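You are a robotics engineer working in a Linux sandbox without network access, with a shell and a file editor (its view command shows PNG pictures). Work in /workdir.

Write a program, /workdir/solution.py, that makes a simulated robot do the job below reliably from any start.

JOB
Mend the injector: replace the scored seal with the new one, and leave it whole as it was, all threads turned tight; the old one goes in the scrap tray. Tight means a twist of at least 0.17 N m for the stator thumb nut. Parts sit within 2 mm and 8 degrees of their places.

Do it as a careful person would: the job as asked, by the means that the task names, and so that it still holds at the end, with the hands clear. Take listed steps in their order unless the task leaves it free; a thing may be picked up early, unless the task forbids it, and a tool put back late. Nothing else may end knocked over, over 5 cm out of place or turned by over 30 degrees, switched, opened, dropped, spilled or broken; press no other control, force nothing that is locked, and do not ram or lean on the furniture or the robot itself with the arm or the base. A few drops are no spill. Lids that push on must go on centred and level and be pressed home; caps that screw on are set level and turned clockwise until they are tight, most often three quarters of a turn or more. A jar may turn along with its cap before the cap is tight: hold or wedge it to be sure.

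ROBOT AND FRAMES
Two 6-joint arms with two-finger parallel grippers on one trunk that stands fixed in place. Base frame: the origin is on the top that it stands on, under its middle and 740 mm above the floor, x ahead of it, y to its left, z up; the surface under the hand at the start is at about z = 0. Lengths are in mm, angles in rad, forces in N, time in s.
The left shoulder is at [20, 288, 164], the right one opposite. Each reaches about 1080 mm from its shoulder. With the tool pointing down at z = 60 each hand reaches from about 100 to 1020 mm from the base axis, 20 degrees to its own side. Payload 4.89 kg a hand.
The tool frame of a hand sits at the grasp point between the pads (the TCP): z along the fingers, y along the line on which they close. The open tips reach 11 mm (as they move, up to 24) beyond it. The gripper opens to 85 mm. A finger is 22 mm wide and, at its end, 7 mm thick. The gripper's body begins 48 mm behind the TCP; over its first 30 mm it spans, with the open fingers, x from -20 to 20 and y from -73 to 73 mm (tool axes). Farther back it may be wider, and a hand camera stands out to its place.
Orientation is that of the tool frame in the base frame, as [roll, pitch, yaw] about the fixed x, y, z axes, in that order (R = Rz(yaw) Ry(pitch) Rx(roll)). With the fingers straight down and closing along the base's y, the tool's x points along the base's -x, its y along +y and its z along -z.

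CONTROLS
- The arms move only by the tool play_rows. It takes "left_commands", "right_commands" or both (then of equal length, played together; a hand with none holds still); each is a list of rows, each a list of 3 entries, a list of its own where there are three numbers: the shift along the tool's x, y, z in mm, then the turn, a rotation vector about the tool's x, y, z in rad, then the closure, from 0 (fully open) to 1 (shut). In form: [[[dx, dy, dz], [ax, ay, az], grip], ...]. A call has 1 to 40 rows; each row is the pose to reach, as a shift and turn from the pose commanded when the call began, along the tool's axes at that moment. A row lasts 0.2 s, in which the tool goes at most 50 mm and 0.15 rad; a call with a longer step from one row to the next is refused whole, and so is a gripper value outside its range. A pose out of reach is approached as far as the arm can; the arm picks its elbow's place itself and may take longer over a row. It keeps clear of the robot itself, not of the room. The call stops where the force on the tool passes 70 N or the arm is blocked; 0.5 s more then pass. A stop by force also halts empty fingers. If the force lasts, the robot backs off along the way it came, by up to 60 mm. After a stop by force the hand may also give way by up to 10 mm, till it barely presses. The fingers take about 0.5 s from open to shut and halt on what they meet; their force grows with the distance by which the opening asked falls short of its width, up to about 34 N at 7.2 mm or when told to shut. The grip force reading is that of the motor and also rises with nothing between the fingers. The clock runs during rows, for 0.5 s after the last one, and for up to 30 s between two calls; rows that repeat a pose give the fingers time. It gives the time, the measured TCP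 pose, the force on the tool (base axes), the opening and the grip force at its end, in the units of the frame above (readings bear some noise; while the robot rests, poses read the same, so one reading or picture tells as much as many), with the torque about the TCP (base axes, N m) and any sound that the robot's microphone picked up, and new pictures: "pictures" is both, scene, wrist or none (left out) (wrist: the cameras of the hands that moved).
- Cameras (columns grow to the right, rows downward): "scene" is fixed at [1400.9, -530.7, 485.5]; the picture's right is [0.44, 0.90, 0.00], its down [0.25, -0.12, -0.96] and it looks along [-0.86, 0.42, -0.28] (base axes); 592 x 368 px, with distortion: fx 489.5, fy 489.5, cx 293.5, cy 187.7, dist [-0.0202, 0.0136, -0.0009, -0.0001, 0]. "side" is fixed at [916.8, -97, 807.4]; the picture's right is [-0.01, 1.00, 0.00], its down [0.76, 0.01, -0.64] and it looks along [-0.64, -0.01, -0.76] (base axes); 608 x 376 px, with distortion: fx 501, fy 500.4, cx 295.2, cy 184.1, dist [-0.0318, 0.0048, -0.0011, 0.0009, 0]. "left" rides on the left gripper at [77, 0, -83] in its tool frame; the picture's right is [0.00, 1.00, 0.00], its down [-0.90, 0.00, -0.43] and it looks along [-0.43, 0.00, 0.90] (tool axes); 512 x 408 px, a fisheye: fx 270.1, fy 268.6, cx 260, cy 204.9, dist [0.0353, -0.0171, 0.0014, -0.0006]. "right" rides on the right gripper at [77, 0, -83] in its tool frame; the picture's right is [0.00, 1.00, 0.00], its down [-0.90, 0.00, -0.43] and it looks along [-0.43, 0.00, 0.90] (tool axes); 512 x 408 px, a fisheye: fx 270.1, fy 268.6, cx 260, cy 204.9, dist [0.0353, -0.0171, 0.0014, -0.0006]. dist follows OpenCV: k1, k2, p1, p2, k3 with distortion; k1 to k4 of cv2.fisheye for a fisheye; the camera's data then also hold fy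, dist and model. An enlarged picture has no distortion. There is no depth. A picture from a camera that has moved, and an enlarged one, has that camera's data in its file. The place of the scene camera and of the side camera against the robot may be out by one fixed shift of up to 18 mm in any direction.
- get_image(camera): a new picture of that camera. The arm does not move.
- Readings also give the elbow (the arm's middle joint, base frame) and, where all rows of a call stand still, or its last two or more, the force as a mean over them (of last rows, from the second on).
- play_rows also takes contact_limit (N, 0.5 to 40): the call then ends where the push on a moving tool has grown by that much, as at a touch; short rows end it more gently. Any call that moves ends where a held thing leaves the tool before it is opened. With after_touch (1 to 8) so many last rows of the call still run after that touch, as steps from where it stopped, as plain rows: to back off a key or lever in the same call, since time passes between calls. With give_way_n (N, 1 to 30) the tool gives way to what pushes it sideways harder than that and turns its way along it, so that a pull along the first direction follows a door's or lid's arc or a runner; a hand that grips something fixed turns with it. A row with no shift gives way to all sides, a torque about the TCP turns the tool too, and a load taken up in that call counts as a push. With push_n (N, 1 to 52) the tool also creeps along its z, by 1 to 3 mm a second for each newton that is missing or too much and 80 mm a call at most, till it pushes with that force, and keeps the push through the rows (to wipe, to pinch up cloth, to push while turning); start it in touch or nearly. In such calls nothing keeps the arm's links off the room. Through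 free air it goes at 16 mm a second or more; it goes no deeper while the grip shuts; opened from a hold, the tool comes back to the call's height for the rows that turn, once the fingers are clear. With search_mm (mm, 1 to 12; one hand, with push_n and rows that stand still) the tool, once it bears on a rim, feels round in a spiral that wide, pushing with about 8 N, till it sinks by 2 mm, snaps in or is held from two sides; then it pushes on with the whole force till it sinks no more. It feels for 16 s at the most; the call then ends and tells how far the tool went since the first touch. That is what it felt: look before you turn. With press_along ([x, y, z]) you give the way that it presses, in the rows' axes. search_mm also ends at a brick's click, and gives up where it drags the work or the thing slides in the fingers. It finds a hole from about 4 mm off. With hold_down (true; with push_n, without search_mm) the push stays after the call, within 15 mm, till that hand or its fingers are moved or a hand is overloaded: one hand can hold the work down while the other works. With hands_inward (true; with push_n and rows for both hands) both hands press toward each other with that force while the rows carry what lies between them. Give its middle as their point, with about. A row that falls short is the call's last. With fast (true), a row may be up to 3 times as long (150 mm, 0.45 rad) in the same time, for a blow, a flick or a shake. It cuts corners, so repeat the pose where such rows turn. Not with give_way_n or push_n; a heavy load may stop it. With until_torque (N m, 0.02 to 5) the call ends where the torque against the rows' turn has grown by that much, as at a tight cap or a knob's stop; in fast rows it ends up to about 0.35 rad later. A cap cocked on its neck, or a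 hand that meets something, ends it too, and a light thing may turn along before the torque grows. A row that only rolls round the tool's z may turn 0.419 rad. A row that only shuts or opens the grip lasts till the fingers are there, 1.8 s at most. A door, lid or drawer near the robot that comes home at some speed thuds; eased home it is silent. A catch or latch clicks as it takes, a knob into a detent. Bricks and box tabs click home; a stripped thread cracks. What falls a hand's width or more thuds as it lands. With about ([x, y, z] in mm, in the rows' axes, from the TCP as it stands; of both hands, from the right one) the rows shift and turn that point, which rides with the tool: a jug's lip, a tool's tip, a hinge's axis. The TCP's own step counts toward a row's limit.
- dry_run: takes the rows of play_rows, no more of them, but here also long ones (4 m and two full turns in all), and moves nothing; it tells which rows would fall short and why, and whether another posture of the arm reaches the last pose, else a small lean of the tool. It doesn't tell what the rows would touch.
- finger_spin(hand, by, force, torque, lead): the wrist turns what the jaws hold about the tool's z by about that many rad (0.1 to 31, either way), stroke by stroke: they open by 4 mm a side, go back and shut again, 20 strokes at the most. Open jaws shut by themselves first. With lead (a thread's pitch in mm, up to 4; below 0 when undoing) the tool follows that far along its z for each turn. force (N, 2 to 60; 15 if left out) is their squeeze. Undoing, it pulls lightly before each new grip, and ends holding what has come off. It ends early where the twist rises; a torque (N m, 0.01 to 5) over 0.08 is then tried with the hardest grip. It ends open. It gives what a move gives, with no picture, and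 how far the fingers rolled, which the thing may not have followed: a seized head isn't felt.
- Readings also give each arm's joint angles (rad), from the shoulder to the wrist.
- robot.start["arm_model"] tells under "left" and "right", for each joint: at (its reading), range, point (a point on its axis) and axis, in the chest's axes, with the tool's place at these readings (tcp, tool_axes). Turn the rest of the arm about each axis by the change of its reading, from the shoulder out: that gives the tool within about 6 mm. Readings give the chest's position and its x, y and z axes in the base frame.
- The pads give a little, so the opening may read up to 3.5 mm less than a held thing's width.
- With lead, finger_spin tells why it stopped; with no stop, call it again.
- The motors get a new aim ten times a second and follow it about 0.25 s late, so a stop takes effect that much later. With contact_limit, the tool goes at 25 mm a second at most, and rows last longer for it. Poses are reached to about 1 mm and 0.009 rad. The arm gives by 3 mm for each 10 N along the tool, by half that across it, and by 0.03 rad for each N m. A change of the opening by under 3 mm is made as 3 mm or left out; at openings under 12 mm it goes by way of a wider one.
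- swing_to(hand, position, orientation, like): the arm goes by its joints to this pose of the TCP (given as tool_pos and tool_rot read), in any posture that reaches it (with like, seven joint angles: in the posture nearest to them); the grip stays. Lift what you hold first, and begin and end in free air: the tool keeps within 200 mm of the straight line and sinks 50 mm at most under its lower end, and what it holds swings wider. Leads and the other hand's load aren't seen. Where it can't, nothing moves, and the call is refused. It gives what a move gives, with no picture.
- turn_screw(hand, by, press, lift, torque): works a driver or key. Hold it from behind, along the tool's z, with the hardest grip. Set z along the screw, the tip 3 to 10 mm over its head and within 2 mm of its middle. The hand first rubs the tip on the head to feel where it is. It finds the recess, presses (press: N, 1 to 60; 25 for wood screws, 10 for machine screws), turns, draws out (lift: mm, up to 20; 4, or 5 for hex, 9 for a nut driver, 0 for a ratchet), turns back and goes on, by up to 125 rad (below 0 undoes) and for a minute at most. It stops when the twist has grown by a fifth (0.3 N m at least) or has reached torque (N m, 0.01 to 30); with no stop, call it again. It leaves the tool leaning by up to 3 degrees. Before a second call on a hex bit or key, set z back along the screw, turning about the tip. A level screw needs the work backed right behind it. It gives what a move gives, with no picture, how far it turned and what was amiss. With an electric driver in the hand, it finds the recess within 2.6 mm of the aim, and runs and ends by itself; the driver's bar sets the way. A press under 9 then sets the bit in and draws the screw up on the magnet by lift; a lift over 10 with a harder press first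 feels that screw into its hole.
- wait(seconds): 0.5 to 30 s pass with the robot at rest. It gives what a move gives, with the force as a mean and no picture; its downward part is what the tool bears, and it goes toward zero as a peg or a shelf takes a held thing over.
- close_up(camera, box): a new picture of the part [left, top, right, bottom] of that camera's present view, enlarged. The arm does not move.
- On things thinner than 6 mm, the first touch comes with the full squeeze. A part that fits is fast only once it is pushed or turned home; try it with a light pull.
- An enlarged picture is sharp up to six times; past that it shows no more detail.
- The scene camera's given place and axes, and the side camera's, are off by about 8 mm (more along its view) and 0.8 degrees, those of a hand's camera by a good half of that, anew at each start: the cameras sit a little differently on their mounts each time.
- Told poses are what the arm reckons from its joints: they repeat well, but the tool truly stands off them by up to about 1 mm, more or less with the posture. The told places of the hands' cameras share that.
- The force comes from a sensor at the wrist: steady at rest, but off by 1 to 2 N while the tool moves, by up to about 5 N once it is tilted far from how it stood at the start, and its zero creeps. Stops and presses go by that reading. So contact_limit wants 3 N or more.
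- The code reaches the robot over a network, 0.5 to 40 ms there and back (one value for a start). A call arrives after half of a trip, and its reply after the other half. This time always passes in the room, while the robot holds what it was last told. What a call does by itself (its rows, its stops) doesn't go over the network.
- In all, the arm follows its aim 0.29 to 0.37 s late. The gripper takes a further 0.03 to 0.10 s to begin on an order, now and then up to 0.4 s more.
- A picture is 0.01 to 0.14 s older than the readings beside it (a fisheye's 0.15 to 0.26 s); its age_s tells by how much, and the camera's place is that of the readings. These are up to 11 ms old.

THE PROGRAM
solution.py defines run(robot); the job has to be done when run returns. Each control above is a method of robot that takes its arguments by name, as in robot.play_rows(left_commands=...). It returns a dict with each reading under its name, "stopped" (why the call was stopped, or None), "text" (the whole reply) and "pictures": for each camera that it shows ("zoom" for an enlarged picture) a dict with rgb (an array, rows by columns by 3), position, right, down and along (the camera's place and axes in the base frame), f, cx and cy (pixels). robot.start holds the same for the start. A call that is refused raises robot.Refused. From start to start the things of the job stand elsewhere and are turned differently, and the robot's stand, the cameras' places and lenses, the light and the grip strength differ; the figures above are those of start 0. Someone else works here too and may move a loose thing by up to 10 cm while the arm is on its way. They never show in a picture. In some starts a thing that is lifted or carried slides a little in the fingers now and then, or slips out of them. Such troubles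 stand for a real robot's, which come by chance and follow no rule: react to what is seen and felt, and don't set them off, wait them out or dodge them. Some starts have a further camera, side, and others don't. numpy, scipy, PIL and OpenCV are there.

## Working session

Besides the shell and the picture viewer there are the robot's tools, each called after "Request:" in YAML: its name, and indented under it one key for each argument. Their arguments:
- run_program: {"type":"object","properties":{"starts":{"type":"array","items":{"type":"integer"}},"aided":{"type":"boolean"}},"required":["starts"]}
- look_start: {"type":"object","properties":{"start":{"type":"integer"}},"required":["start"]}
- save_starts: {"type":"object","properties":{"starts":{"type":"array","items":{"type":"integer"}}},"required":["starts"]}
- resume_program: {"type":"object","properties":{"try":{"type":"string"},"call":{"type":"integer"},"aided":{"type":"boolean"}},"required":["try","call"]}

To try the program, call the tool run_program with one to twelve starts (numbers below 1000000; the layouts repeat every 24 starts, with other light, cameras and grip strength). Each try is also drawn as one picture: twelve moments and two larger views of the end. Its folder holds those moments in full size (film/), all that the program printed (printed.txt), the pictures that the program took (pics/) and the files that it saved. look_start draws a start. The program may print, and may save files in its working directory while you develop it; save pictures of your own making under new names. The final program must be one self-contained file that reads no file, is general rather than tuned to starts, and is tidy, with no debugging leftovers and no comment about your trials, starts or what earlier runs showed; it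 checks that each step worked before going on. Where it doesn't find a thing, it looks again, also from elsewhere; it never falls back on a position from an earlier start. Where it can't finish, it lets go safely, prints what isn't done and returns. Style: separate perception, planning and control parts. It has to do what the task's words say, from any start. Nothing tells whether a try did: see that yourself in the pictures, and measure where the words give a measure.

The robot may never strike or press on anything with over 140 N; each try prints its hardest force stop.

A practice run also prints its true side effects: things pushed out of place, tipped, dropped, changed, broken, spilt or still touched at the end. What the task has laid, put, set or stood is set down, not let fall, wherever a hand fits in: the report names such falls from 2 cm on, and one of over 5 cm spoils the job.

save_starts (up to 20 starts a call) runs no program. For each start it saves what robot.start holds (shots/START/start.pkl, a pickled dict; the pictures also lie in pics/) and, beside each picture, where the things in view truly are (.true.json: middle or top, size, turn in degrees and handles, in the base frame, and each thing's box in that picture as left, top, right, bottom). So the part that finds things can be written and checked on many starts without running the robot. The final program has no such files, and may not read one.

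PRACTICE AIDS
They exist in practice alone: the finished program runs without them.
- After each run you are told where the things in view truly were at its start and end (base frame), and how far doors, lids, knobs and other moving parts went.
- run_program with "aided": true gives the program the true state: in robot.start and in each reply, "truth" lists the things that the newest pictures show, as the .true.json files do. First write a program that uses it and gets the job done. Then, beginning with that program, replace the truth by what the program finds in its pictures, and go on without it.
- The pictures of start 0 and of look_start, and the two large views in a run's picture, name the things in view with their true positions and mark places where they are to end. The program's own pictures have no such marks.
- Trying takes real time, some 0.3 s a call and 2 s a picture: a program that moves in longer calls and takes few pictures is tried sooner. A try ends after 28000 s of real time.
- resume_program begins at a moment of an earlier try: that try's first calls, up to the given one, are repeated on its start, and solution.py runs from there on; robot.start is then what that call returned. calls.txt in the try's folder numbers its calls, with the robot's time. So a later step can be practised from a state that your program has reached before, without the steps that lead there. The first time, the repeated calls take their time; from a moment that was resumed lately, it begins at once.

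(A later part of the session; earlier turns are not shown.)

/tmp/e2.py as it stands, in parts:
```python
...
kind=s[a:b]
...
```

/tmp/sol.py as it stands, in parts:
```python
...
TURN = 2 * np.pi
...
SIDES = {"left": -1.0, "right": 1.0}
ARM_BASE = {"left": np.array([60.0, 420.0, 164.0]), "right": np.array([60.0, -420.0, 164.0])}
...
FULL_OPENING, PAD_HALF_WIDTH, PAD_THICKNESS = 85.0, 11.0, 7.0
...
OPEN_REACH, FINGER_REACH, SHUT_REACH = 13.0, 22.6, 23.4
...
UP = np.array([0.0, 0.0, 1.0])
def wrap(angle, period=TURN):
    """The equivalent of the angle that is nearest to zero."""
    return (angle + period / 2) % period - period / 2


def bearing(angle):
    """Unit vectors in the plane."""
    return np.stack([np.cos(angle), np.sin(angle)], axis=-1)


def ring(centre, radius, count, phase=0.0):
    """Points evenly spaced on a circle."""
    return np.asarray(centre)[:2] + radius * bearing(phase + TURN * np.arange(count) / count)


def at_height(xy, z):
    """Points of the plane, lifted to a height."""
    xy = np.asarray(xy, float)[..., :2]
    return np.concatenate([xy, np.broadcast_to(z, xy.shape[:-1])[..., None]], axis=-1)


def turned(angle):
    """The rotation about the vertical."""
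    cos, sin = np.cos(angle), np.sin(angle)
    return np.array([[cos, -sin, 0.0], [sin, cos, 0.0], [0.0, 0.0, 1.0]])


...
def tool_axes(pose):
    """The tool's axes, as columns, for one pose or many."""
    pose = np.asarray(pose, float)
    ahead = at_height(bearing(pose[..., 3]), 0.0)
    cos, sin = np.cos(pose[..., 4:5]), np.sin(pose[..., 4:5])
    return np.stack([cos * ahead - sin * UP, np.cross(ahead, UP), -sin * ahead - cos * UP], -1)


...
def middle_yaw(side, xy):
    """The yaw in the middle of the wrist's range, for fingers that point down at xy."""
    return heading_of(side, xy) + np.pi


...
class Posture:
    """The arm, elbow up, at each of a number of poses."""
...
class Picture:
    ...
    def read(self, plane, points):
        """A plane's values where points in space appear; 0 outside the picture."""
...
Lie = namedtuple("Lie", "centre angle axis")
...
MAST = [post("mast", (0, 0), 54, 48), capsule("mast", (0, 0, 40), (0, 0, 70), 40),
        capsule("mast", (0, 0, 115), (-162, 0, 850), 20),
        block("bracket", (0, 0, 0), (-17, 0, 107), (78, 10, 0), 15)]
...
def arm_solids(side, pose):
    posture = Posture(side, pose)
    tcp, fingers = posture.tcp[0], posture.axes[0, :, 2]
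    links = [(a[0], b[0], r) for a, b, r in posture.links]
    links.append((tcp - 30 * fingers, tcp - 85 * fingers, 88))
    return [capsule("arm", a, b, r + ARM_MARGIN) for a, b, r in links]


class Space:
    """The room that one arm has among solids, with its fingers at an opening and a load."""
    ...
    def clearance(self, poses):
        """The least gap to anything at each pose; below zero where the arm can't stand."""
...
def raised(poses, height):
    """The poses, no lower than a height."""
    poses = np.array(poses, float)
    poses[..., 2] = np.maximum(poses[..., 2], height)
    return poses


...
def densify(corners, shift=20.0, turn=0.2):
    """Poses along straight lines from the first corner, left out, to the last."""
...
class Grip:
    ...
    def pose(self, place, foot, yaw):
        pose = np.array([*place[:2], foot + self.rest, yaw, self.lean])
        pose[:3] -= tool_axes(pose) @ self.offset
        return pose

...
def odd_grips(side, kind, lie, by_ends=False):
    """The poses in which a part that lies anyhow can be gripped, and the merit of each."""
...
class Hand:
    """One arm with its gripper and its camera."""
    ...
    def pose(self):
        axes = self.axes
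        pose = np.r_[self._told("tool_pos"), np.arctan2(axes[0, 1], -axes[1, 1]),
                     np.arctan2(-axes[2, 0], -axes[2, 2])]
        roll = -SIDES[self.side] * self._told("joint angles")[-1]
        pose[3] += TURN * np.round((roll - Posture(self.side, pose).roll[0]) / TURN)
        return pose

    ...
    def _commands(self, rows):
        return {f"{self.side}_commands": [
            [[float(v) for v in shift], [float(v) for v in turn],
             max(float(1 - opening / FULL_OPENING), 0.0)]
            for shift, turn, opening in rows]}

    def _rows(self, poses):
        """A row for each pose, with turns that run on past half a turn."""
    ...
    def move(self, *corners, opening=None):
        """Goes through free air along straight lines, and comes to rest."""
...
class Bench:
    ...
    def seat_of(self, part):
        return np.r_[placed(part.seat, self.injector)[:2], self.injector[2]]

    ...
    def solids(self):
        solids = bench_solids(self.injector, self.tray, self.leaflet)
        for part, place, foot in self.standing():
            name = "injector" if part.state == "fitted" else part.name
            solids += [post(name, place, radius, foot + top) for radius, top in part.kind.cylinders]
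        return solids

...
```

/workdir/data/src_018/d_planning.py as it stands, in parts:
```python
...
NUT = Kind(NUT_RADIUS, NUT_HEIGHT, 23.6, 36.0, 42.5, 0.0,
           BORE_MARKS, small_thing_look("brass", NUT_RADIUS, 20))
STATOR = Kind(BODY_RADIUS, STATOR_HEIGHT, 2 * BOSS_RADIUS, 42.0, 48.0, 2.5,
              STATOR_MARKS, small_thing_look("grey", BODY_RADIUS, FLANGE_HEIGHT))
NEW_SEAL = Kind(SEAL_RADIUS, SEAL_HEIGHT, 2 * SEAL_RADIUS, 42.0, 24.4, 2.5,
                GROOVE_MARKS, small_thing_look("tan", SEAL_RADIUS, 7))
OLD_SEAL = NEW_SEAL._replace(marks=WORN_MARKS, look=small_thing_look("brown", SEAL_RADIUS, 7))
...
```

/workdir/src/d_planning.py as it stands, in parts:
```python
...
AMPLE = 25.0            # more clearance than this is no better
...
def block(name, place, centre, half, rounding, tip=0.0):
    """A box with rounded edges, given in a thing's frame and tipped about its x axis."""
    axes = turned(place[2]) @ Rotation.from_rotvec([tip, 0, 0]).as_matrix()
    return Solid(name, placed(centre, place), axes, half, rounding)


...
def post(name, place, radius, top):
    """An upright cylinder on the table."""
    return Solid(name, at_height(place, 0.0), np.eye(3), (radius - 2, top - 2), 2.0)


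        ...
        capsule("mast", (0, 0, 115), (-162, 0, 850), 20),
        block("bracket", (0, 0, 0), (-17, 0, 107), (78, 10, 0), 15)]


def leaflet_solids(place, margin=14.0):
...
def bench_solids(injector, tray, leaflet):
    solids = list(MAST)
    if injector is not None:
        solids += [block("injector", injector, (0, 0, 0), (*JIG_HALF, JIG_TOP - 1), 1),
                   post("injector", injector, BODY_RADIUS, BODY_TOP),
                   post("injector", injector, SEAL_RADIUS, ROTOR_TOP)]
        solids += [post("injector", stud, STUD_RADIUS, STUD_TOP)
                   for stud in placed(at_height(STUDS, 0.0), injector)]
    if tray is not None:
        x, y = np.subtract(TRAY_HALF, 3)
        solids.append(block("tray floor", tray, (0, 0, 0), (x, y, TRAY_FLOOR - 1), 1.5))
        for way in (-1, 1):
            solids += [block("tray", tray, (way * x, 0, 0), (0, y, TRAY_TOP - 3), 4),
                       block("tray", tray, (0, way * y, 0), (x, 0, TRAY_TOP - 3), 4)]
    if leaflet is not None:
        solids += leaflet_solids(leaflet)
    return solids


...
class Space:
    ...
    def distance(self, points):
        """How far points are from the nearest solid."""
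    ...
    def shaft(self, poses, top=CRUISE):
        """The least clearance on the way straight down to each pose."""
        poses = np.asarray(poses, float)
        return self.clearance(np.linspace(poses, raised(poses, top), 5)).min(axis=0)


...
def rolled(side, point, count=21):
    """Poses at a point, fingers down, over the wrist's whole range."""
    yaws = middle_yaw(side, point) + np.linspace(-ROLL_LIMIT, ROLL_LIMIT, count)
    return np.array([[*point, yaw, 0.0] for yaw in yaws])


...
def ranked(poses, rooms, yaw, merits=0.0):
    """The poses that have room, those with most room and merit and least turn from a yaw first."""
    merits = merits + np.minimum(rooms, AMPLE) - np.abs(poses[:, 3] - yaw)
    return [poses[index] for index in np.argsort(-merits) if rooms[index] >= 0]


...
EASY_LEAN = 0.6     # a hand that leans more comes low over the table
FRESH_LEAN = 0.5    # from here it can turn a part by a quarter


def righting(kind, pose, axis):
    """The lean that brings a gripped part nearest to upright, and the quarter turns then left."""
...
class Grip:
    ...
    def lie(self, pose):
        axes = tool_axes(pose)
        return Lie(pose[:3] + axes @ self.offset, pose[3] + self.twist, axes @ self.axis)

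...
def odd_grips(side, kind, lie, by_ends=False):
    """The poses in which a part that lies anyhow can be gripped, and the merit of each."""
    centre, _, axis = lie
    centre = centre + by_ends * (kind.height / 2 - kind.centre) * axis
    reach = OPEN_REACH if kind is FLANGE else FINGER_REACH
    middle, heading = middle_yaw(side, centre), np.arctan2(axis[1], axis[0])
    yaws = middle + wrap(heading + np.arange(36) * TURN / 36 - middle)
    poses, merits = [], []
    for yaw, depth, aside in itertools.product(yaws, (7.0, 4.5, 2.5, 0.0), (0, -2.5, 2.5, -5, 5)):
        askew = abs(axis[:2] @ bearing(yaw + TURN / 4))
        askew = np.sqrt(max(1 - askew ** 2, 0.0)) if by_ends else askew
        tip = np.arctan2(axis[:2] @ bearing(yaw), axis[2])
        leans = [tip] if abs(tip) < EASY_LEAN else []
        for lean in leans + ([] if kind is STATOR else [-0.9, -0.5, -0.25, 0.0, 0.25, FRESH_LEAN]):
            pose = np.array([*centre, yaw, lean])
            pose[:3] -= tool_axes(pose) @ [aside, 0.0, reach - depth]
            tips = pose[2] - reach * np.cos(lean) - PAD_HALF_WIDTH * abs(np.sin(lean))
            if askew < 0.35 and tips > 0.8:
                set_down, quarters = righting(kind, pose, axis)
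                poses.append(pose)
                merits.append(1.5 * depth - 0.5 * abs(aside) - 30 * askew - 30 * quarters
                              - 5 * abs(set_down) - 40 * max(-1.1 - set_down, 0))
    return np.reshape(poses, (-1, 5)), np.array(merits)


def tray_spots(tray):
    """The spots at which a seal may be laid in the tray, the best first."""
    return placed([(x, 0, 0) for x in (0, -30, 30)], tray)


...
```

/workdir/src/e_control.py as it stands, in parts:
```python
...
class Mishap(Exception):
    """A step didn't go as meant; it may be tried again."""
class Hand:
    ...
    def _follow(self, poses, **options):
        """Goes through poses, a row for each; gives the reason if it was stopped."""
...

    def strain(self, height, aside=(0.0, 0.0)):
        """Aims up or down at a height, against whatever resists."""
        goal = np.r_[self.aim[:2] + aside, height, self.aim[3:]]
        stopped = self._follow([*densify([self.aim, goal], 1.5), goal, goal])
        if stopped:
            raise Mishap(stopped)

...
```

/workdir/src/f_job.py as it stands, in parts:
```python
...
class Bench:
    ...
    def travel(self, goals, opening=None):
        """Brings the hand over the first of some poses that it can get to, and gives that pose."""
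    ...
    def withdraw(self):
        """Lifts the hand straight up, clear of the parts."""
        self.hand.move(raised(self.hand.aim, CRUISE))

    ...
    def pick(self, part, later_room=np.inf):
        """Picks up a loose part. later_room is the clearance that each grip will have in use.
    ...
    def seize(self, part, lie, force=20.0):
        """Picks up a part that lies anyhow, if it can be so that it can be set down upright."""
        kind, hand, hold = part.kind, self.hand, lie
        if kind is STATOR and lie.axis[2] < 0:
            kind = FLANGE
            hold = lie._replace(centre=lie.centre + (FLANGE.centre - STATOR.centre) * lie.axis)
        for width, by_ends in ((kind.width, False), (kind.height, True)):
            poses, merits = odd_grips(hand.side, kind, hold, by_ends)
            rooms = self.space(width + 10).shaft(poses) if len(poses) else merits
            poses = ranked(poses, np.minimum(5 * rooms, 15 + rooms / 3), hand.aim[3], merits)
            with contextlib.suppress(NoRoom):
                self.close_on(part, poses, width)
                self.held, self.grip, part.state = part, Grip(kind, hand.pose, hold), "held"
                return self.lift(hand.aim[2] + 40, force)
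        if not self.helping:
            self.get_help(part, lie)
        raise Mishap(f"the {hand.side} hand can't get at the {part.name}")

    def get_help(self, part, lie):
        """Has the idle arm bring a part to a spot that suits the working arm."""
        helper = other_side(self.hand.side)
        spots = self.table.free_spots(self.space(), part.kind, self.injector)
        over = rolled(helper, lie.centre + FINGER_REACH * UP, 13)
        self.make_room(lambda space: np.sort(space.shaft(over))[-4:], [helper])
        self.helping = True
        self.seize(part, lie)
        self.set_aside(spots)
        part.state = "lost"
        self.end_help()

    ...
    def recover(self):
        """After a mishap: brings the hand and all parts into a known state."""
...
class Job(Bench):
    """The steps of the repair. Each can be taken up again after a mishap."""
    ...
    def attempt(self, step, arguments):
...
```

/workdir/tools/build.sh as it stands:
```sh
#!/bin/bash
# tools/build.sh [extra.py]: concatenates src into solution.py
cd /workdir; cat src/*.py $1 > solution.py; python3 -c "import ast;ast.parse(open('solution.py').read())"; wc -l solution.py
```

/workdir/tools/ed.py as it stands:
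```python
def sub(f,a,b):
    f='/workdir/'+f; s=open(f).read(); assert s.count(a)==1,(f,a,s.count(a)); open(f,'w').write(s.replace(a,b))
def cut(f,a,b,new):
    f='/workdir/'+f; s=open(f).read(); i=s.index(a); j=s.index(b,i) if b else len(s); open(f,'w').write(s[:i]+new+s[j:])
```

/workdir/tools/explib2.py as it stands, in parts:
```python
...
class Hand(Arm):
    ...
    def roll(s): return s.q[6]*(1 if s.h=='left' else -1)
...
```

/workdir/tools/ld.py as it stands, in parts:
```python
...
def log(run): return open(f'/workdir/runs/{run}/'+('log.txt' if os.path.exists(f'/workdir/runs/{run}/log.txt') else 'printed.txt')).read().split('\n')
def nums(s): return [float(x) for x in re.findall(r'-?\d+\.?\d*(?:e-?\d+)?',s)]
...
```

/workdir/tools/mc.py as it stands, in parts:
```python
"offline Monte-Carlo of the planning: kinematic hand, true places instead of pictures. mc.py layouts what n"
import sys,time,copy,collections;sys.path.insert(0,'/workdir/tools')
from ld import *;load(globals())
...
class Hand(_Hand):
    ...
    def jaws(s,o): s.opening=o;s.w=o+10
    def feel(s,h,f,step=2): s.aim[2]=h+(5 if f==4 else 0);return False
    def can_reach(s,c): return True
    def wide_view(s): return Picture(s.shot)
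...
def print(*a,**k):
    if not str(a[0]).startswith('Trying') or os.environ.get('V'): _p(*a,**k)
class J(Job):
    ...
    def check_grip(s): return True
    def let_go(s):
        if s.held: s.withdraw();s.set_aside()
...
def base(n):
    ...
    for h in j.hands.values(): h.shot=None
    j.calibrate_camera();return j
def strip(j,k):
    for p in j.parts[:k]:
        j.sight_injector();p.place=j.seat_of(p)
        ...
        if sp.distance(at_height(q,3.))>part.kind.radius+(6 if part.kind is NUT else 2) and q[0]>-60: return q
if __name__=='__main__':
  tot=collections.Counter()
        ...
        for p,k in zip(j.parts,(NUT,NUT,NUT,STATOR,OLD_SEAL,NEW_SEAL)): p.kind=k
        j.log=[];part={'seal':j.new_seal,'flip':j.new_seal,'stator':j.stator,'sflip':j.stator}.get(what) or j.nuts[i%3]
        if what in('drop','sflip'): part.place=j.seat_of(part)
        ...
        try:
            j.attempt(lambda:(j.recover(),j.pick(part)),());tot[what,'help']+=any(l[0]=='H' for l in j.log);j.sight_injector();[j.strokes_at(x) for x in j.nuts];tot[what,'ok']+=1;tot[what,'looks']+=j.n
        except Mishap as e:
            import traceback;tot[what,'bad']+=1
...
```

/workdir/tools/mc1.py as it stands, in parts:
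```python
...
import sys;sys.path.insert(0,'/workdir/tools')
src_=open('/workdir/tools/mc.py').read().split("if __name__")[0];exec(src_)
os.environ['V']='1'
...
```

View /tmp/a.png

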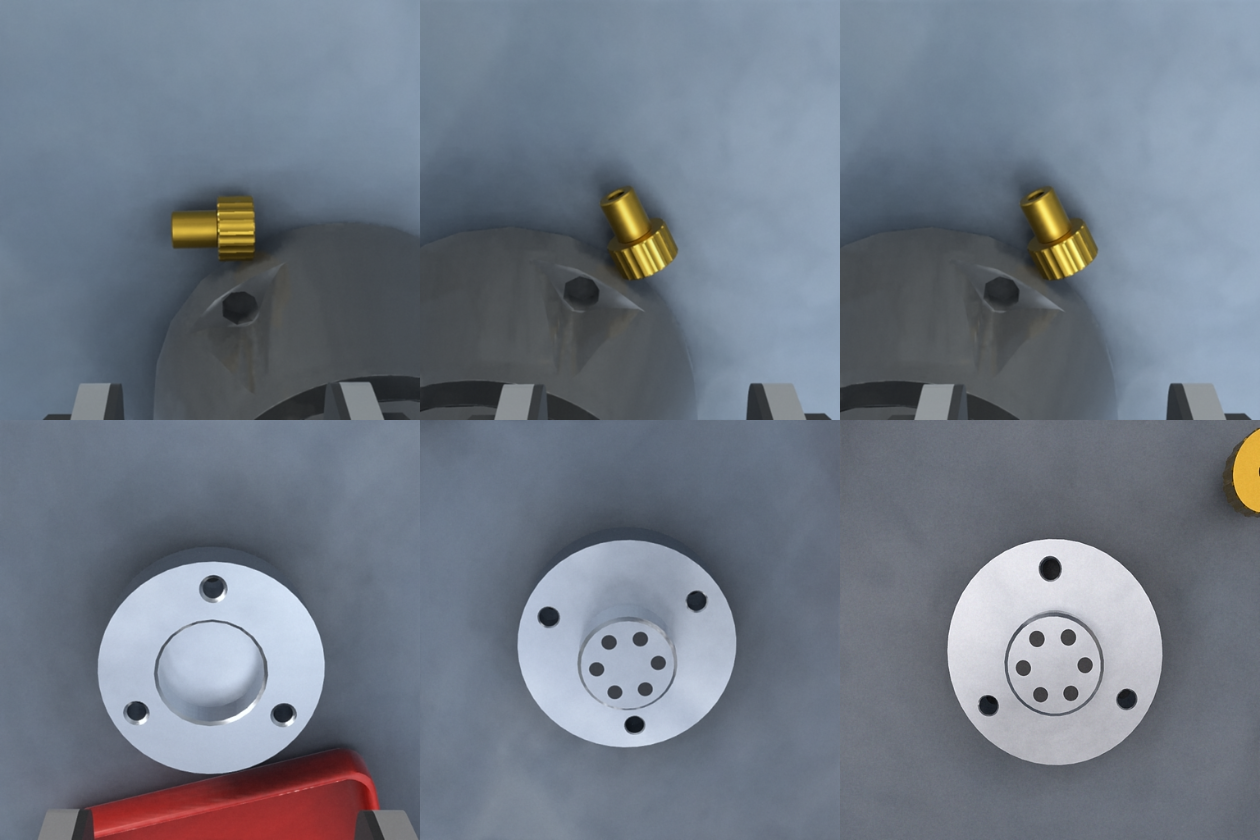

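```bash
cd /workdir && cat > probe7.py <<'E'

def run(robot):
    pics = {}
    for s in SIDES: pics.update(robot.get_image(camera=s)["pictures"])
    robot.start["pictures"] = pics
    hand, idle = Hand(robot, "left"), Hand(robot, "right")
    print("idle", idle.pose.round(2), Posture("right", idle.pose).stance.round(2))
    hand.move(np.r_[250, -200, 260, hand.aim[3], 0])
    def why(corners):
        poses = densify([hand.aim, *corners], 60.0, 0.4)
        t = robot.dry_run(**hand._commands(hand._rows(poses)))["text"]
        return t[t.index("fall short"):][:90] if "fall short" in t else None
    for name, centre, angle in (("base", ARM_BASE["right"][:2], 0.62), ("mast", np.zeros(2), 1.3)):
      for opening, tipz in ((0.0, 24.0), (40.0, 8.0)):
        hand.opening = opening
        space = Space("left", MAST + arm_solids("right", idle.pose), opening)
        for turn, lean in ((0, 0), (0, 0.25), (0, 0.5), (np.pi, -0.5), (np.pi, -0.9), (1.57, 0)):
            lo, hi, w = 40.0, 168.0, None
            def at(r):
                xy = centre + r * bearing(angle); m = middle_yaw("left", xy)
                goal = np.r_[xy, tipz, m + wrap(angle + turn - m), lean]
                goal[:3] -= tool_axes(goal)[:, 2] * FINGER_REACH
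                return goal
            for _ in range(7):
                r = (lo + hi) / 2
                t = why([raised(at(230), 240), raised(at(190), 100), at(170), at(r)])
                if t: lo, w = r, t
                else: hi = r
            print(name, opening, round(turn, 1), lean, "least r", hi, "model", space.clearance(at(hi)).round(0), w)
E
tools/build.sh probe7.py
```

```text
2138 solution.py
```

Request:
resume_program:
  try: "042_start128"
  call: 521

```text
start 128: the program ran to its end; ended at 937 s after 171 calls; force stops 0; side effects: none; picture: runs/050_start128/film.png
truly, at the start (base frame, mm): new seal middle [187.0, -298.0, 4.0], turned -11.0 degrees; valve stator middle [268.0, -105.0, 81.0], turned -80.0 degrees; stator thumb nut middle [298.0, -100.0, 99.0], turned -80.0 degrees; stator thumb nut middle [249.0, -82.0, 99.0], turned -80.0 degrees; stator thumb nut middle [258.0, -133.0, 99.0], turned -80.0 degrees; scrap top [222.0, 110.0, 4.0], turned -80.0 degrees; leaflet middle [576.0, -173.0, 133.0], turned -89.0 degrees; lint free wipes box middle [727.0, -484.0, 35.0], turned -73.0 degrees; chemical jar middle [638.0, -798.0, 43.0], turned 17.0 degrees; amber bottle middle [765.0, -767.0, 88.0], turned 1.0 degrees; injector body middle [268.0, -105.0, 49.0], turned -80.0 degrees
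truly, at the end (base frame, mm): valve stator middle [268.0, -105.0, 81.0], turned -81.0 degrees; stator thumb nut middle [298.0, -100.0, 99.0], turned 74.0 degrees; stator thumb nut middle [249.0, -82.0, 99.0], turned 77.0 degrees; stator thumb nut middle [131.0, -361.0, 12.0], turned -173.0 degrees; scored seal middle [221.0, 106.0, 8.0], turned -125.0 degrees; injector body middle [268.0, -105.0, 49.0], turned -80.0 degrees; leaflet middle [576.0, -173.0, 133.0], turned -89.0 degrees; scrap tray middle [222.0, 110.0, 13.0], turned -80.0 degrees
58.0 model 31.0 fall short: row 9 (row 9: the arm would meet the robot's body; short by 3.0 mm and 0.0 rad
base 40.0 0 0 least r 134.0 model 2.0 fall short: row 8 (row 8: the arm would meet the other arm; short by 5.0 mm and 0.0 rad; n
base 40.0 0 0.25 least r 103.0 model 1.0 fall short: row 9 (row 9: the arm would meet the other arm; short by 4.0 mm and 0.0 rad; n
base 40.0 0 0.5 least r 91.0 model 8.0 fall short: row 9 (row 9: the arm would meet the robot's body; short by 4.0 mm and 0.0 rad
base 40.0 3.1 -0.5 least r 106.0 model -2.0 fall short: row 15 (row 15: the arm would meet the other arm; short by 4.0 mm and 0.0 rad;
base 40.0 3.1 -0.9 least r 78.0 model -2.0 fall short: row 15 (row 15: the arm would meet the robot's body; short by 4.0 mm and 0.0 r
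base 40.0 1.6 0 least r 168.0 model 29.0 fall short: row 9, 10 (row 9: the arm would meet the robot's body; short by 9.0 mm and 0.0
mast 0.0 0 0 least r 70.0 model -3.0 fall short: row 14 (row 14: the arm would meet the robot's body; short by 3.0 mm and 0.0 r
mast 0.0 0 0.25 least r 168.0 model -100.0 fall short: row 8, 9, 10, 11, 12, 13 (row 8: the arm would meet the robot's body; short by
mast 0.0 0 0.5 least r 168.0 model -100.0 fall short: row 8, 9, 10, 11, 12, 13 (row 8: the arm can't take that pose from this postur
mast 0.0 3.1 -0.5 least r 168.0 model -100.0 fall short: row 9, 10, 11, 12, 13, 14 (row 9: the arm would meet the robot's body; short b
mast 0.0 3.1 -0.9 least r 168.0 model -100.0 fall short: row 8, 9, 10, 11, 12, 13, 14, 15 (row 8: the arm would meet the robot's body; 
mast 0.0 1.6 0 least r 108.0 model 27.0 fall short: row 14 (row 14: the arm would meet the robot's body; short by 4.0 mm and 0.0 r
mast 40.0 0 0 least r 71.0 model -6.0 fall short: row 15 (row 15: the arm would meet the robot's body; short by 3.0 mm and 0.0 r
mast 40.0 0 0.25 least r 168.0 model -100.0 fall short: row 8, 9, 10, 11, 12, 13, 14 (row 8: the arm would meet the robot's body; shor
mast 40.0 0 0.5 least r 168.0 model -100.0 fall short: row 8, 9, 10, 11, 12, 13, 14 (row 8: the arm can't take that pose from this po
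mast 40.0 3.1 -0.5 least r 168.0 model -100.0 fall short: row 9, 10, 11, 12, 13, 14, 15 (row 9: the arm would meet the robot's body; sho
mast 40.0 3.1 -0.9 least r 168.0 model -100.0 fall short: row 8, 9, 10, 11, 12, 13, 14, 15 (row 8: the arm would meet the robot's body; 
mast 40.0 1.6 0 least r 109.0 model 9.0 fall short: row 15 (row 15: the arm would meet the robot's body; short by 4.0 mm and 0.0 r
```

```bash
cd /workdir && cp data/sol_041.py solution.py; head -8 runs/050_start128/printed.txt; grep DRY runs/049_start128/log.txt | cut -c50-140 | head -24
```

```text
idle [ 2.226e+02 -9.990e+01  6.729e+02  6.360e+00  1.000e-02] [[0.72 1.53 0.98 2.5  0.01]]
base 0.0 0 0 least r 134.0 model 2.0 fall short: row 7 (row 7: the arm would meet the other arm; short by 5.0 mm and 0.0 rad; n
base 0.0 0 0.25 least r 106.0 model 4.0 fall short: row 8 (row 8: the arm would meet the other arm; short by 4.0 mm and 0.0 rad; n
base 0.0 0 0.5 least r 97.0 model 9.0 fall short: row 8 (row 8: the arm would meet the robot's body; short by 3.0 mm and 0.0 rad
base 0.0 3.1 -0.5 least r 106.0 model -2.0 fall short: row 14 (row 14: the arm would meet the other arm; short by 4.0 mm and 0.0 rad;
base 0.0 3.1 -0.9 least r 89.0 model 4.0 fall short: row 15 (row 15: the arm would meet the robot's body; short by 4.0 mm and 0.0 r
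base 0.0 1.6 0 least r 158.0 model 31.0 fall short: row 9 (row 9: the arm would meet the robot's body; short by 3.0 mm and 0.0 rad
base 40.0 0 0 least r 134.0 model 2.0 fall short: row 8 (row 8: the arm would meet the other arm; short by 5.0 mm and 0.0 rad; n
recover left hand would fall short: row 3, 4, 5, 6 (row 3: the arm would meet the other arm
recover left hand would fall short: row 4, 5, 6, 7 (row 4: the arm would meet the other arm
recover left hand would fall short: row 7, 8, 9, 10 (row 7: the arm would meet the other ar
recover left hand would fall short: row 8, 9, 10 (row 8: the arm would meet the other arm; 
recover left hand would fall short: row 3, 4, 5 (row 3: the arm would meet the other arm; s
recover left hand would fall short: row 4, 5, 6 (row 4: the arm would meet the other arm; s
recover left hand would fall short: row 4, 5, 6 (row 4: the arm would meet the other arm; s
recover left hand would fall short: row 7, 8, 9 (row 7: the arm would meet the other arm; s
recover left hand would fall short: row 12, 13, 14 (row 12: the arm would meet the other ar
recover left hand would fall short: row 12, 13, 14 (row 12: the arm would meet the other ar
recover left hand would fall short: row 12, 13, 14 (row 12: the arm would meet the other ar
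recover left hand would fall short: row 12, 13, 14 (row 12: the arm would meet the other ar
recover left hand would fall short: row 4, 5 (row 4: the arm would meet the robot's body; s
recover left hand would fall short: row 5, 6 (row 5: the arm would meet the robot's body; s
recover left hand would fall short: row 5, 6 (row 5: the arm would meet the robot's body; s
recover left hand would fall short: row 8, 9 (row 8: the arm would meet the robot's body; s
recover left hand would fall short: row 12, 13, 14 (row 12: the arm would meet the other ar
recover left hand would fall short: row 12, 13, 14 (row 12: the arm would meet the other ar
recover left hand would fall short: row 12, 13, 14 (row 12: the arm would meet the other ar
recover left hand would fall short: row 12, 13, 14 (row 12: the arm would meet the other ar
recover left hand would fall short: row 3, 4, 5 (row 3: the arm would meet the other arm; s
recover left hand would fall short: row 4, 5, 6 (row 4: the arm would meet the other arm; s
recover left hand would fall short: row 4, 5, 6 (row 4: the arm would meet the other arm; s
recover left hand would fall short: row 7, 8, 9 (row 7: the arm would meet the other arm; s
```

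```bash
cd /workdir; python3 - <<'E'
import sys;sys.path.insert(0,'/workdir/tools')
from ed import sub
sub('src/d_planning.py','''        block("bracket", (0, 0, 0), (-17, 0, 107), (78, 10, 0), 15)]
''','''        block("bracket", (0, 0, 0), (-17, 0, 107), (78, 10, 0), 15)]
FEET = [post("arm", base, 84, 45) for base in ARM_BASE.values()]
''')
sub('src/d_planning.py','solids = list(MAST)','solids = MAST + FEET')
sub('tools/mc.py',"""if __name__""","""def roll(j,part,rng):
    "a part that fell between seat and spot and rolled till it met something"
    part.state='lost';S=[x for x in j.solids() if x.name not in('leaflet','arm','bracket')]+[post('b',b,75,100) for b in ARM_BASE.values()]+(leaflet_solids(j.leaflet,0.) if j.leaflet is not None else []);sp=Space('left',S)
    for tries in range(1,10000):
        a=j.seat_of(part)[:2];q=a+rng.uniform()*(part.place[:2]-a);h=rng.uniform(0,TURN);line=at_height(q+np.arange(0,40+rng.exponential(110))[:,None]*bearing(h),3.)
        hit=sp.distance(line)<part.kind.radius+1
        if hit.any() and not hit[0]:
            q=line[hit.argmax()-1]
            for _ in range(50):
                ax=at_height(bearing(h+TURN/4*rng.choice([-1,1])+rng.normal(0,.5)),0.)
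                if part.kind is not NUT or sp.distance(q-24*ax)>6: break
            name=min(S,key=lambda s:Space('left',[s]).distance(q)).name
            if name in('b','mast','leaflet','tray','injector'): return q[:2],ax,name,tries
if __name__""")
sub('tools/mc.py',"""'flip':j.new_seal,""","""'flip':j.new_seal,'sroll':j.new_seal,""")
sub('tools/mc.py',"""        try:
            j.attempt""","""        key=what
        if 'roll' in what:
            q,ax,name,tries=roll(j,part,rng);key=what+':'+name;tot[what,'draws']+=tries
            first=j.true=Lie(at_height(q,12),0.,ax) if what=='roll' else Lie(at_height(q,4.5),rng.uniform(0,6),UP*rng.choice([-1,1]))
        try:
            j.attempt""")
s=open('tools/mc.py').read()
for k in('help','ok','bad'): s=s.replace("tot[what,'%s']"%k,"tot[key,'%s']"%k)
open('tools/mc.py','w').write(s)
E
time tools/mc2 roll,sroll 5; cat /tmp/mc_a.txt /tmp/mc_b.txt
```

```text
Still running in the background as job /tmp/bash_jobs.1000/51ec60ce069e (pid 13081).
```

```bash
cat /tmp/mc_a.txt /tmp/mc_b.txt
```

```text
26 right roll [64. 20. 12.] [0.2 1.  0. ] 8 [] the right hand can't get at the  get_help<seize<retrieve 60s
26 right sroll [ 299. -333.    4.] [-0. -0. -1.] 8 [] the right hand can't get at the  get_help<seize<retrieve 40s
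26 right sroll [ 160. -218.    4.] [0. 0. 1.] 8 [] the right hand can't get at the  get_help<seize<pick 47s
26 right sroll [ 163. -219.    4.] [-0. -0. -1.] 8 [] the right hand can't get at the  get_help<seize<retrieve 39s
28 left sroll [137. 370.   4.] [0. 0. 1.] 8 [] the left hand can't get at the n get_help<seize<pick 49s
30 right sroll [70. 14.  4.] [0. 0. 1.] 8 [] the right hand can't get at the  get_help<seize<pick 43s
30 right sroll [70. 15.  4.] [-0. -0. -1.] 8 [] the right hand can't get at the  get_help<seize<retrieve 36s
32 right sroll [  66. -328.    4.] [-0. -0. -1.] 8 [] the right hand can't get at the  get_help<seize<retrieve 49s
34 left sroll [ 41. 330.   4.] [-0. -0. -1.] 8 [] the left hand can't get at the n get_help<seize<retrieve 54s
38 right roll [ 448. -191.   12.] [0.6 0.8 0. ] 8 [] the right hand can't get at the  get_help<seize<retrieve 62s
38 left sroll [ 143. -380.    4.] [-0. -0. -1.] 0 [] the new seal isn't to be seen retrieve<recover<attempt 20s
38 right sroll [  77. -329.    4.] [-0. -0. -1.] 8 [] the right hand can't get at the  get_help<seize<retrieve 44s
44 left sroll [ 515. -128.    4.] [-0. -0. -1.] 8 [] the left hand can't get at the n get_help<seize<retrieve 45s
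27 right sroll [405. -22.   4.] [-0. -0. -1.] 8 [] the right hand can't get at the  get_help<seize<retrieve 41s
33 left roll [246. -46.  12.] [-0.1  1.   0. ] 8 [] the other arm can't get out of t get_help<seize<retrieve 44s
33 right sroll [ 68. -21.   4.] [-0. -0. -1.] 8 [] the right hand can't get at the  get_help<seize<retrieve 40s
33 right sroll [ 69. -18.   4.] [-0. -0. -1.] 8 [] the right hand can't get at the  get_help<seize<retrieve 40s
33 right sroll [ 65. -28.   4.] [-0. -0. -1.] 8 [] the right hand can't get at the  get_help<seize<retrieve 40s
35 left roll [272.   0.  12.] [-0.6 -0.8  0. ] 8 [] the left hand can't get at the f get_help<seize<retrieve 63s
37 right sroll [ 14. 162.   4.] [-0. -0. -1.] 8 [] the other arm can't get out of t get_help<seize<retrieve 29s
45 right sroll [ 143. -378.    4.] [0. 0. 1.] 8 [] the right hand can't get at the  get_help<seize<pick 55s
45 right sroll [ 410. -380.    4.] [0. 0. 1.] 8 [] the right hand can't get at the  get_help<seize<pick 71s
47 left roll [217.  67.  12.] [1.  0.3 0. ] 8 [] the left hand can't get at the s get_help<seize<retrieve 58s
47 left roll [ 352. -198.   12.] [0.3 1.  0. ] 8 [] the left hand can't get at the t get_help<seize<retrieve 64s
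```

```bash
cd /workdir && tail -qn1 /tmp/mc_a.txt /tmp/mc_b.txt; pkill -f tools/mc.py; cat /tmp/mc_a.txt /tmp/mc_b.txt | grep -v '^\[' > data/hard_cases.txt; python3 - <<'E'
import sys;sys.path.insert(0,'/workdir/tools')
from ed import sub
sub('src/d_planning.py','''def tray_spots(tray):''','''def shoves(space, kind, centre, yaw):
    """Yields ways to push a part into the open with shut fingers, as (shift, starting poses)."""
    ways = np.vstack([(0.0, 0.0), ring((0, 0), 1.0, 24)])
    ends = [rolled(space.side, end, 13) for end in at_height(centre[:2] + SHOVE * ways, kind.hold)]
    openness = np.minimum(space.shaft(ends), AMPLE).mean(axis=1)
    shut, behind = Space(space.side, space.solids, 0.0), max(kind.radius, kind.centre) + 16
    for index in np.argsort(-openness)[:np.sum(openness > openness[0] + 5)]:
        way = ways[index]
        gaps = space.distance(at_height(np.linspace(centre[:2], centre[:2] + SHOVE * way, 12), 3.0))
        if gaps.min() < min(gaps[0], kind.radius) - 0.5:
            continue
        poses = np.vstack([rolled(space.side, [*(centre[:2] - behind * way), 0.0])
                           + [0, 0, 2 + PAD_HALF_WIDTH * abs(np.sin(lean)), 0, lean]
                           for lean in LEANS])
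        poses[:, :3] -= SHUT_REACH * tool_axes(poses)[..., 2]
        shift = (SHOVE + 10) * way
        rooms = shut.shaft(np.linspace(poses, poses + [*shift, 0, 0, 0], 5)).min(axis=0)
        yield shift, ranked(poses, rooms, yaw, -10 * np.abs(poses[:, 4]))


def tray_spots(tray):''')
sub('src/d_planning.py','''([] if kind is STATOR else [-0.9, -0.5, -0.25, 0.0, 0.25, FRESH_LEAN])''','''([] if kind is STATOR else LEANS)''')
sub('src/d_planning.py','''it can turn a part by a quarter
''','''it can turn a part by a quarter
LEANS = [-0.9, -0.5, -0.25, 0.0, 0.25, FRESH_LEAN]
SHOVE = 60.0        # how far a part is pushed that lies too cramped to be gripped
''')
sub('src/e_control.py','''    def strain(self,''','''    def slide(self, shift, force):
        """Goes slowly sideways, no farther than till a push of that force stops it."""
        goal = self.aim + [*shift, 0, 0, 0]
        if self._follow(densify([self.aim, goal], 2.0), contact_limit=force):
            self.aim[:2] = self.pose[:2]

    def strain(self,''')
sub('src/f_job.py','''        if not self.helping:
            self.get_help(part, lie)
        raise Mishap(f"the {hand.side} hand can't get at the {part.name}")
''','''        if not self.shove(part, lie) and not self.helping:
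            self.get_help(part, lie)
        raise Mishap(f"the {hand.side} hand had no room to grip the {part.name}")

    def shove(self, part, lie):
        """Pushes a part that lies cramped into the open; tells whether there was a way to."""
        hand = self.hand
        for shift, poses in shoves(self.space(part.kind.gape), part.kind, lie.centre, hand.aim[3]):
            with contextlib.suppress(NoRoom):
                pose = self.travel(poses)
                hand.jaws(0.0)
                hand.feel(pose[2], 6.0, 5.0)
                if hand.pose[2] < pose[2] + 3:
                    hand.slide(shift, 12.0)
                self.withdraw()
                hand.jaws(part.kind.gape)
                return True
        return False
''')
sub('tools/mc.py',"""    def let_go(s):""","""    def shove(s,part,lie):
        s.hand.shift=None;r=Job.shove(s,part,lie)
        if r: s.true=lie._replace(centre=lie.centre+at_height(s.hand.shift*6/7,0.));s.log.append('Hs' if s.helping else 's')
        return r
    def let_go(s):""")
sub('tools/mc.py',"""    def can_reach(s,c)""","""    def slide(s,shift,f): s.shift=shift;s.aim[:2]+=shift
    def can_reach(s,c)""")
E
cat > tools/mch.py <<'E'
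"rerun the MC cases listed in a file: mch.py file part parts"
import sys;sys.path.insert(0,'/workdir/tools')
exec(open('/workdir/tools/mc.py').read().split("if __name__")[0])
K={id(k):k for k in(NUT,STATOR,NEW_SEAL,OLD_SEAL)};B={}
for l in open(sys.argv[1]):
    n=int(l.split()[0]);what=l.split()[2];c,ax=[np.array(nums(x)) for x in re.findall(r'\[([-\d. ]+)\]',l)[:2]]
    if n%int(sys.argv[3])!=int(sys.argv[2]): continue
    if n not in B: B[n]=base(n);strip(B[n],5)
    j=copy.deepcopy(B[n],dict(K));j.n=0;j.log=[]
    part=j.new_seal if what in('sroll','seal','flip') else j.stator if what in('stator','sflip') else min(j.nuts,key=lambda p:-np.linalg.norm(p.place[:2]-c[:2]) if all(np.linalg.norm(p.place[:2]-c[:2])>24 for p in j.nuts) else np.linalg.norm(p.place[:2]-c[:2]))
    part.state='lost';j.true=Lie(c,0.3,ax/np.linalg.norm(ax));t=time.process_time();side=j.hand.side
    near=sorted((round(float(Space('left',[s]).distance(c))),s.name) for s in j.solids());near=list({b:a for a,b in near[::-1] if a<60}.items())
    try: j.attempt(lambda:(j.recover(),j.pick(part)),());r='ok'
    except Mishap as e: r=str(e)[:40]
    print(n,side,what,c,near,j.log,r,'%.0fs'%(time.process_time()-t),flush=True)
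E
export OMP_NUM_THREADS=1; timeout 560 python3 tools/mch.py data/hard_cases.txt 0 2 > /tmp/h0.txt 2>&1 & timeout 560 python3 tools/mch.py data/hard_cases.txt 1 2 > /tmp/h1.txt 2>&1; wait; cat /tmp/h0.txt /tmp/h1.txt
```

```text
44 left sroll [ 515. -128.    4.] [-0. -0. -1.] 8 [] the left hand can't get at the n get_help<seize<retrieve 45s
47 left roll [ 378. -247.   12.] [ 0.2 -1.   0. ] 8 [] the left hand can't get at the f get_help<seize<retrieve 64s
26 left roll [64. 20. 12.] [('tray floor', 44), ('tray', 41), ('mast', 13)] [] the right hand had no room to grip the f 134s
26 left sroll [ 299. -333.    4.] [('leaflet', 4)] [] the right hand had no room to grip the n 92s
26 left sroll [ 160. -218.    4.] [('injector', 17), ('third nut', 28)] [] the right hand had no room to grip the n 72s
26 left sroll [ 163. -219.    4.] [('injector', 18), ('third nut', 25)] [] the right hand had no room to grip the n 73s
28 right sroll [137. 370.   4.] [('arm', 8)] ['s', 'w1'] ok 14s
30 left sroll [70. 14.  4.] [('mast', 17), ('injector', 32)] [] the right hand had no room to grip the n 77s
27 left sroll [405. -22.   4.] [('leaflet', 4)] [] the right hand had no room to grip the n 144s
33 left roll [246. -46.  12.] [('first nut', 59), ('leaflet', -1)] [] the other arm can't get out of the way 106s
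33 left sroll [ 68. -21.   4.] [('stator', 44), ('mast', 17)] [] the right hand had no room to grip the n 113s
33 left sroll [ 69. -18.   4.] [('stator', 42), ('mast', 17)] [] the right hand had no room to grip the n 112s
```

```bash
cd /workdir; python3 - <<'E'
import sys;sys.path.insert(0,'/workdir/tools')
from ed import sub
sub('tools/mc.py',"""    def let_go(s):""","""    def recover(s):
        s.stale=getattr(s,'stale',0)+1 if getattr(s,'seen',None)==len(s.log) else 0;s.seen=len(s.log)
        if s.stale>2: raise s.last
        try: Job.recover(s)
        except Mishap as e: s.last=e;raise
    def pick(s,*a):
        try: Job.pick(s,*a)
        except Mishap as e: s.last=e;raise
    def let_go(s):""")
E
export OMP_NUM_THREADS=1; (echo "32 left roll [131.5 -370.2 12.] [0.09 -1. 0.]"; grep -vE "^(26|28|30|27|33) " data/hard_cases.txt) > /tmp/hc.txt;  timeout 560 python3 tools/mch.py /tmp/hc.txt 0 2 > /tmp/h0.txt 2>&1 & timeout 560 python3 tools/mch.py /tmp/hc.txt 1 2 > /tmp/h1.txt 2>&1; wait; cat /tmp/h0.txt /tmp/h1.txt
```

```text
32 left roll [ 131.5 -370.2   12. ] [('arm', 3)] [] the right hand had no room to grip the f 48s
32 left sroll [  66. -328.    4.] [('arm', 8)] [] the right hand had no room to grip the n 34s
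34 right sroll [ 41. 330.   4.] [('arm', 8)] [] the left hand had no room to grip the ne 42s
38 left roll [ 448. -191.   12.] [('third nut', 57), ('leaflet', 4)] ['w0', 'w1'] ok 6s
38 left sroll [ 143. -380.    4.] [('arm', 8)] [] the new seal isn't to be seen 7s
38 left sroll [  77. -329.    4.] [('arm', 9)] [] the right hand had no room to grip the n 36s
44 right sroll [ 515. -128.    4.] [('leaflet', 4)] [] the left hand had no room to grip the ne 52s
35 right roll [272.   0.  12.] [('first nut', 54), ('leaflet', 4)] [] the left hand had no room to grip the th 55s
37 right sroll [ 14. 162.   4.] [('leaflet', 4)] [] the other arm can't get out of the way 15s
45 left sroll [ 143. -378.    4.] [('arm', 9)] ['s', 'w1'] ok 17s
45 left sroll [ 410. -380.    4.] [('leaflet', 4)] [] the right hand had no room to grip the n 37s
47 right roll [217.  67.  12.] [('tray floor', 58), ('tray', 55), ('leaflet', 3)] ['w0', 'w1'] ok 5s
47 right roll [ 352. -198.   12.] [('third nut', 40), ('leaflet', 4)] [] the left hand had no room to grip the se 52s
47 right roll [ 378. -247.   12.] [('leaflet', 4)] [] the left hand had no room to grip the se 59s
```

```bash
cd /workdir && python3 - <<'E'
import sys;sys.path.insert(0,'/workdir/tools')
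from ed import sub,cut
cut('src/d_planning.py','def shoves(','def tray_spots(','')
sub('src/d_planning.py','''SHOVE = 60.0        # how far a part is pushed that lies too cramped to be gripped
''','')
cut('src/e_control.py','    def slide(','    def strain(','')
cut('src/f_job.py','    def shove(','    def get_help(','')
sub('src/f_job.py','if not self.shove(part, lie) and not self.helping:','if not self.helping:')
sub('src/d_planning.py','post("arm", base, 84, 45)','post("arm", base, 78, 45)')
sub('src/d_planning.py','(0, -2.5, 2.5, -5, 5)','(0, -4, 4, -8, 8)')
cut('tools/mc.py','    def shove(','    def recover(','')
E
export OMP_NUM_THREADS=1; (echo "32 left roll [131.5 -370.2 12.] [0.09 -1. 0.]"; cat data/hard_cases.txt) > /tmp/hc.txt;  timeout 570 python3 tools/mch.py /tmp/hc.txt 0 2 > /tmp/h0.txt 2>&1 & timeout 570 python3 tools/mch.py /tmp/hc.txt 1 2 > /tmp/h1.txt 2>&1; wait; cat /tmp/h0.txt /tmp/h1.txt
```

```text
32 left roll [ 131.5 -370.2   12. ] [('arm', 9)] ['w0', 'w1'] ok 8s
26 left roll [64. 20. 12.] [('tray floor', 44), ('tray', 41), ('mast', 13)] [] the right hand had no room to grip the f 20s
26 left sroll [ 299. -333.    4.] [('leaflet', 4)] [] the right hand had no room to grip the n 14s
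26 left sroll [ 160. -218.    4.] [('injector', 17), ('third nut', 28)] ['w1', 'w1'] ok 5s
26 left sroll [ 163. -219.    4.] [('injector', 18), ('third nut', 25)] ['w-1', 'w0', 'w1'] ok 7s
28 right sroll [137. 370.   4.] [('arm', 14)] ['w1'] ok 3s
30 left sroll [70. 14.  4.] [('mast', 17), ('injector', 32)] ['w1'] ok 3s
30 left sroll [70. 15.  4.] [('mast', 18), ('injector', 33)] [] the right hand had no room to grip the n 12s
32 left sroll [  66. -328.    4.] [('arm', 14)] [] the right hand had no room to grip the n 17s
34 right sroll [ 41. 330.   4.] [('arm', 14)] [] the left hand had no room to grip the ne 19s
38 left roll [ 448. -191.   12.] [('third nut', 57), ('leaflet', 4)] ['w0', 'w1'] ok 5s
38 left sroll [ 143. -380.    4.] [('arm', 14)] [] the new seal isn't to be seen 7s
38 left sroll [  77. -329.    4.] [('arm', 15)] ['w-1', 'w0', 'w1'] ok 10s
44 right sroll [ 515. -128.    4.] [('leaflet', 4)] [] the left hand had no room to grip the ne 14s
27 left sroll [405. -22.   4.] [('leaflet', 4)] [] the right hand had no room to grip the n 14s
33 left roll [246. -46.  12.] [('first nut', 59), ('leaflet', -1)] [] the right hand had no room to grip the t 16s
33 left sroll [ 68. -21.   4.] [('stator', 44), ('mast', 17)] [] the right hand had no room to grip the n 14s
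33 left sroll [ 69. -18.   4.] [('stator', 42), ('mast', 17)] [] the right hand had no room to grip the n 14s
33 left sroll [ 65. -28.   4.] [('stator', 50), ('mast', 17)] [] the right hand had no room to grip the n 14s
35 right roll [272.   0.  12.] [('first nut', 54), ('leaflet', 4)] [] the left hand had no room to grip the th 20s
37 right sroll [ 14. 162.   4.] [('leaflet', 4)] [] the other arm can't get out of the way 6s
45 left sroll [ 143. -378.    4.] [('arm', 15)] ['w1'] ok 5s
45 left sroll [ 410. -380.    4.] [('leaflet', 4)] ['H1'] ok 8s
47 right roll [217.  67.  12.] [('tray floor', 58), ('tray', 55), ('leaflet', 3)] ['w0', 'w1'] ok 4s
47 right roll [ 352. -198.   12.] [('third nut', 40), ('leaflet', 4)] [] the left hand had no room to grip the se 21s
47 right roll [ 378. -247.   12.] [('leaflet', 4)] [] the left hand had no room to grip the se 20s
```

```bash
cd /workdir && cat /tmp/h0.txt /tmp/h1.txt | grep -v " ok " | grep -v "('arm" > /tmp/hc2.txt; cat > /tmp/t.py <<'E'
import sys;sys.path.insert(0,'/workdir/tools')
exec(open('/workdir/tools/mc.py').read().split("if __name__")[0])
B={}
for l in open('/tmp/hc2.txt'):
    n=int(l.split()[0]);what=l.split()[2];c,ax=[np.array(nums(x)) for x in re.findall(r'\[([-\d. ]+)\]',l)[:2]];ax/=np.linalg.norm(ax)
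    if n not in B: B[n]=base(n)
    j=B[n];k=NUT if what=='roll' else NEW_SEAL;out=[]
    for side in SIDES:
      for m in (14,6):
        sp=Space(side,MAST+FEET+leaflet_solids(j.leaflet,m),k.gape)
        out.append([round(float(sp.shaft(P).max())) for P in [odd_grips(side,k,Lie(c,0,ax),e)[0] for e in (False,True)] if len(P)])
    print(n,j.hand.side,what,c,'local',((c-at_height(j.leaflet,0))@turned(j.leaflet[2])).round(),(ax@turned(j.leaflet[2])).round(1),out)
E
python3 /tmp/t.py
```

```text
Traceback (most recent call last):
  File "/tmp/t.py", line 5, in <module>
    n=int(l.split()[0]);what=l.split()[2];c,ax=[np.array(nums(x)) for x in re.findall(r'\[([-\d. ]+)\]',l)[:2]];ax/=np.linalg.norm(ax)
                                          ^^^^
ValueError: not enough values to unpack (expected 2, got 1)
```

```bash
cd /workdir && grep -E "64\. 20|299|70\. 15|515|405|246|68\. -21|272| 14\. 162|352|378\. -247" data/hard_cases.txt > /tmp/hc2.txt; python3 /tmp/t.py
```

```text
26 left roll [64. 20. 12.] local [-277. -301.   12.] [-0.9  0.3  0. ] [[-2, -6], [-2, -6], [-2, -6], [-2, -6]]
26 left sroll [ 299. -333.    4.] local [ 103. -113.    4.] [ 0.  0. -1.] [[0], [8], [-3], [1]]
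30 left sroll [70. 15.  4.] local [  47. -263.    4.] [ 0.  0. -1.] [[-1], [-1], [-47], [-39]]
44 right sroll [ 515. -128.    4.] local [ 140. -113.    4.] [ 0.  0. -1.] [[0], [8], [0], [8]]
27 left sroll [405. -22.   4.] local [ -25. -113.    4.] [ 0.  0. -1.] [[-1], [7], [-1], [7]]
33 left roll [246. -46.  12.] local [223. -90.  12.] [-0.8 -0.5  0. ] [[-8, -3], [0, 5], [-8, -3], [0, 5]]
33 left sroll [ 68. -21.   4.] local [ 280. -260.    4.] [ 0.  0. -1.] [[0], [0], [0], [0]]
35 right roll [272.   0.  12.] local [ 184. -110.   12.] [ 1.  -0.2  0. ] [[-13, 0], [-5, 8], [-13, 0], [-5, 8]]
37 right sroll [ 14. 162.   4.] local [ 125. -113.    4.] [ 0.  0. -1.] [[1], [9], [0], [8]]
47 right roll [ 352. -198.   12.] local [  96. -110.   12.] [-0.7  0.7  0. ] [[-6, 0], [2, 8], [-7, -1], [1, 7]]
47 right roll [ 378. -247.   12.] local [ 152. -110.   12.] [ 1.  -0.3  0. ] [[-13, -1], [-5, 7], [-13, -2], [-5, 6]]
```

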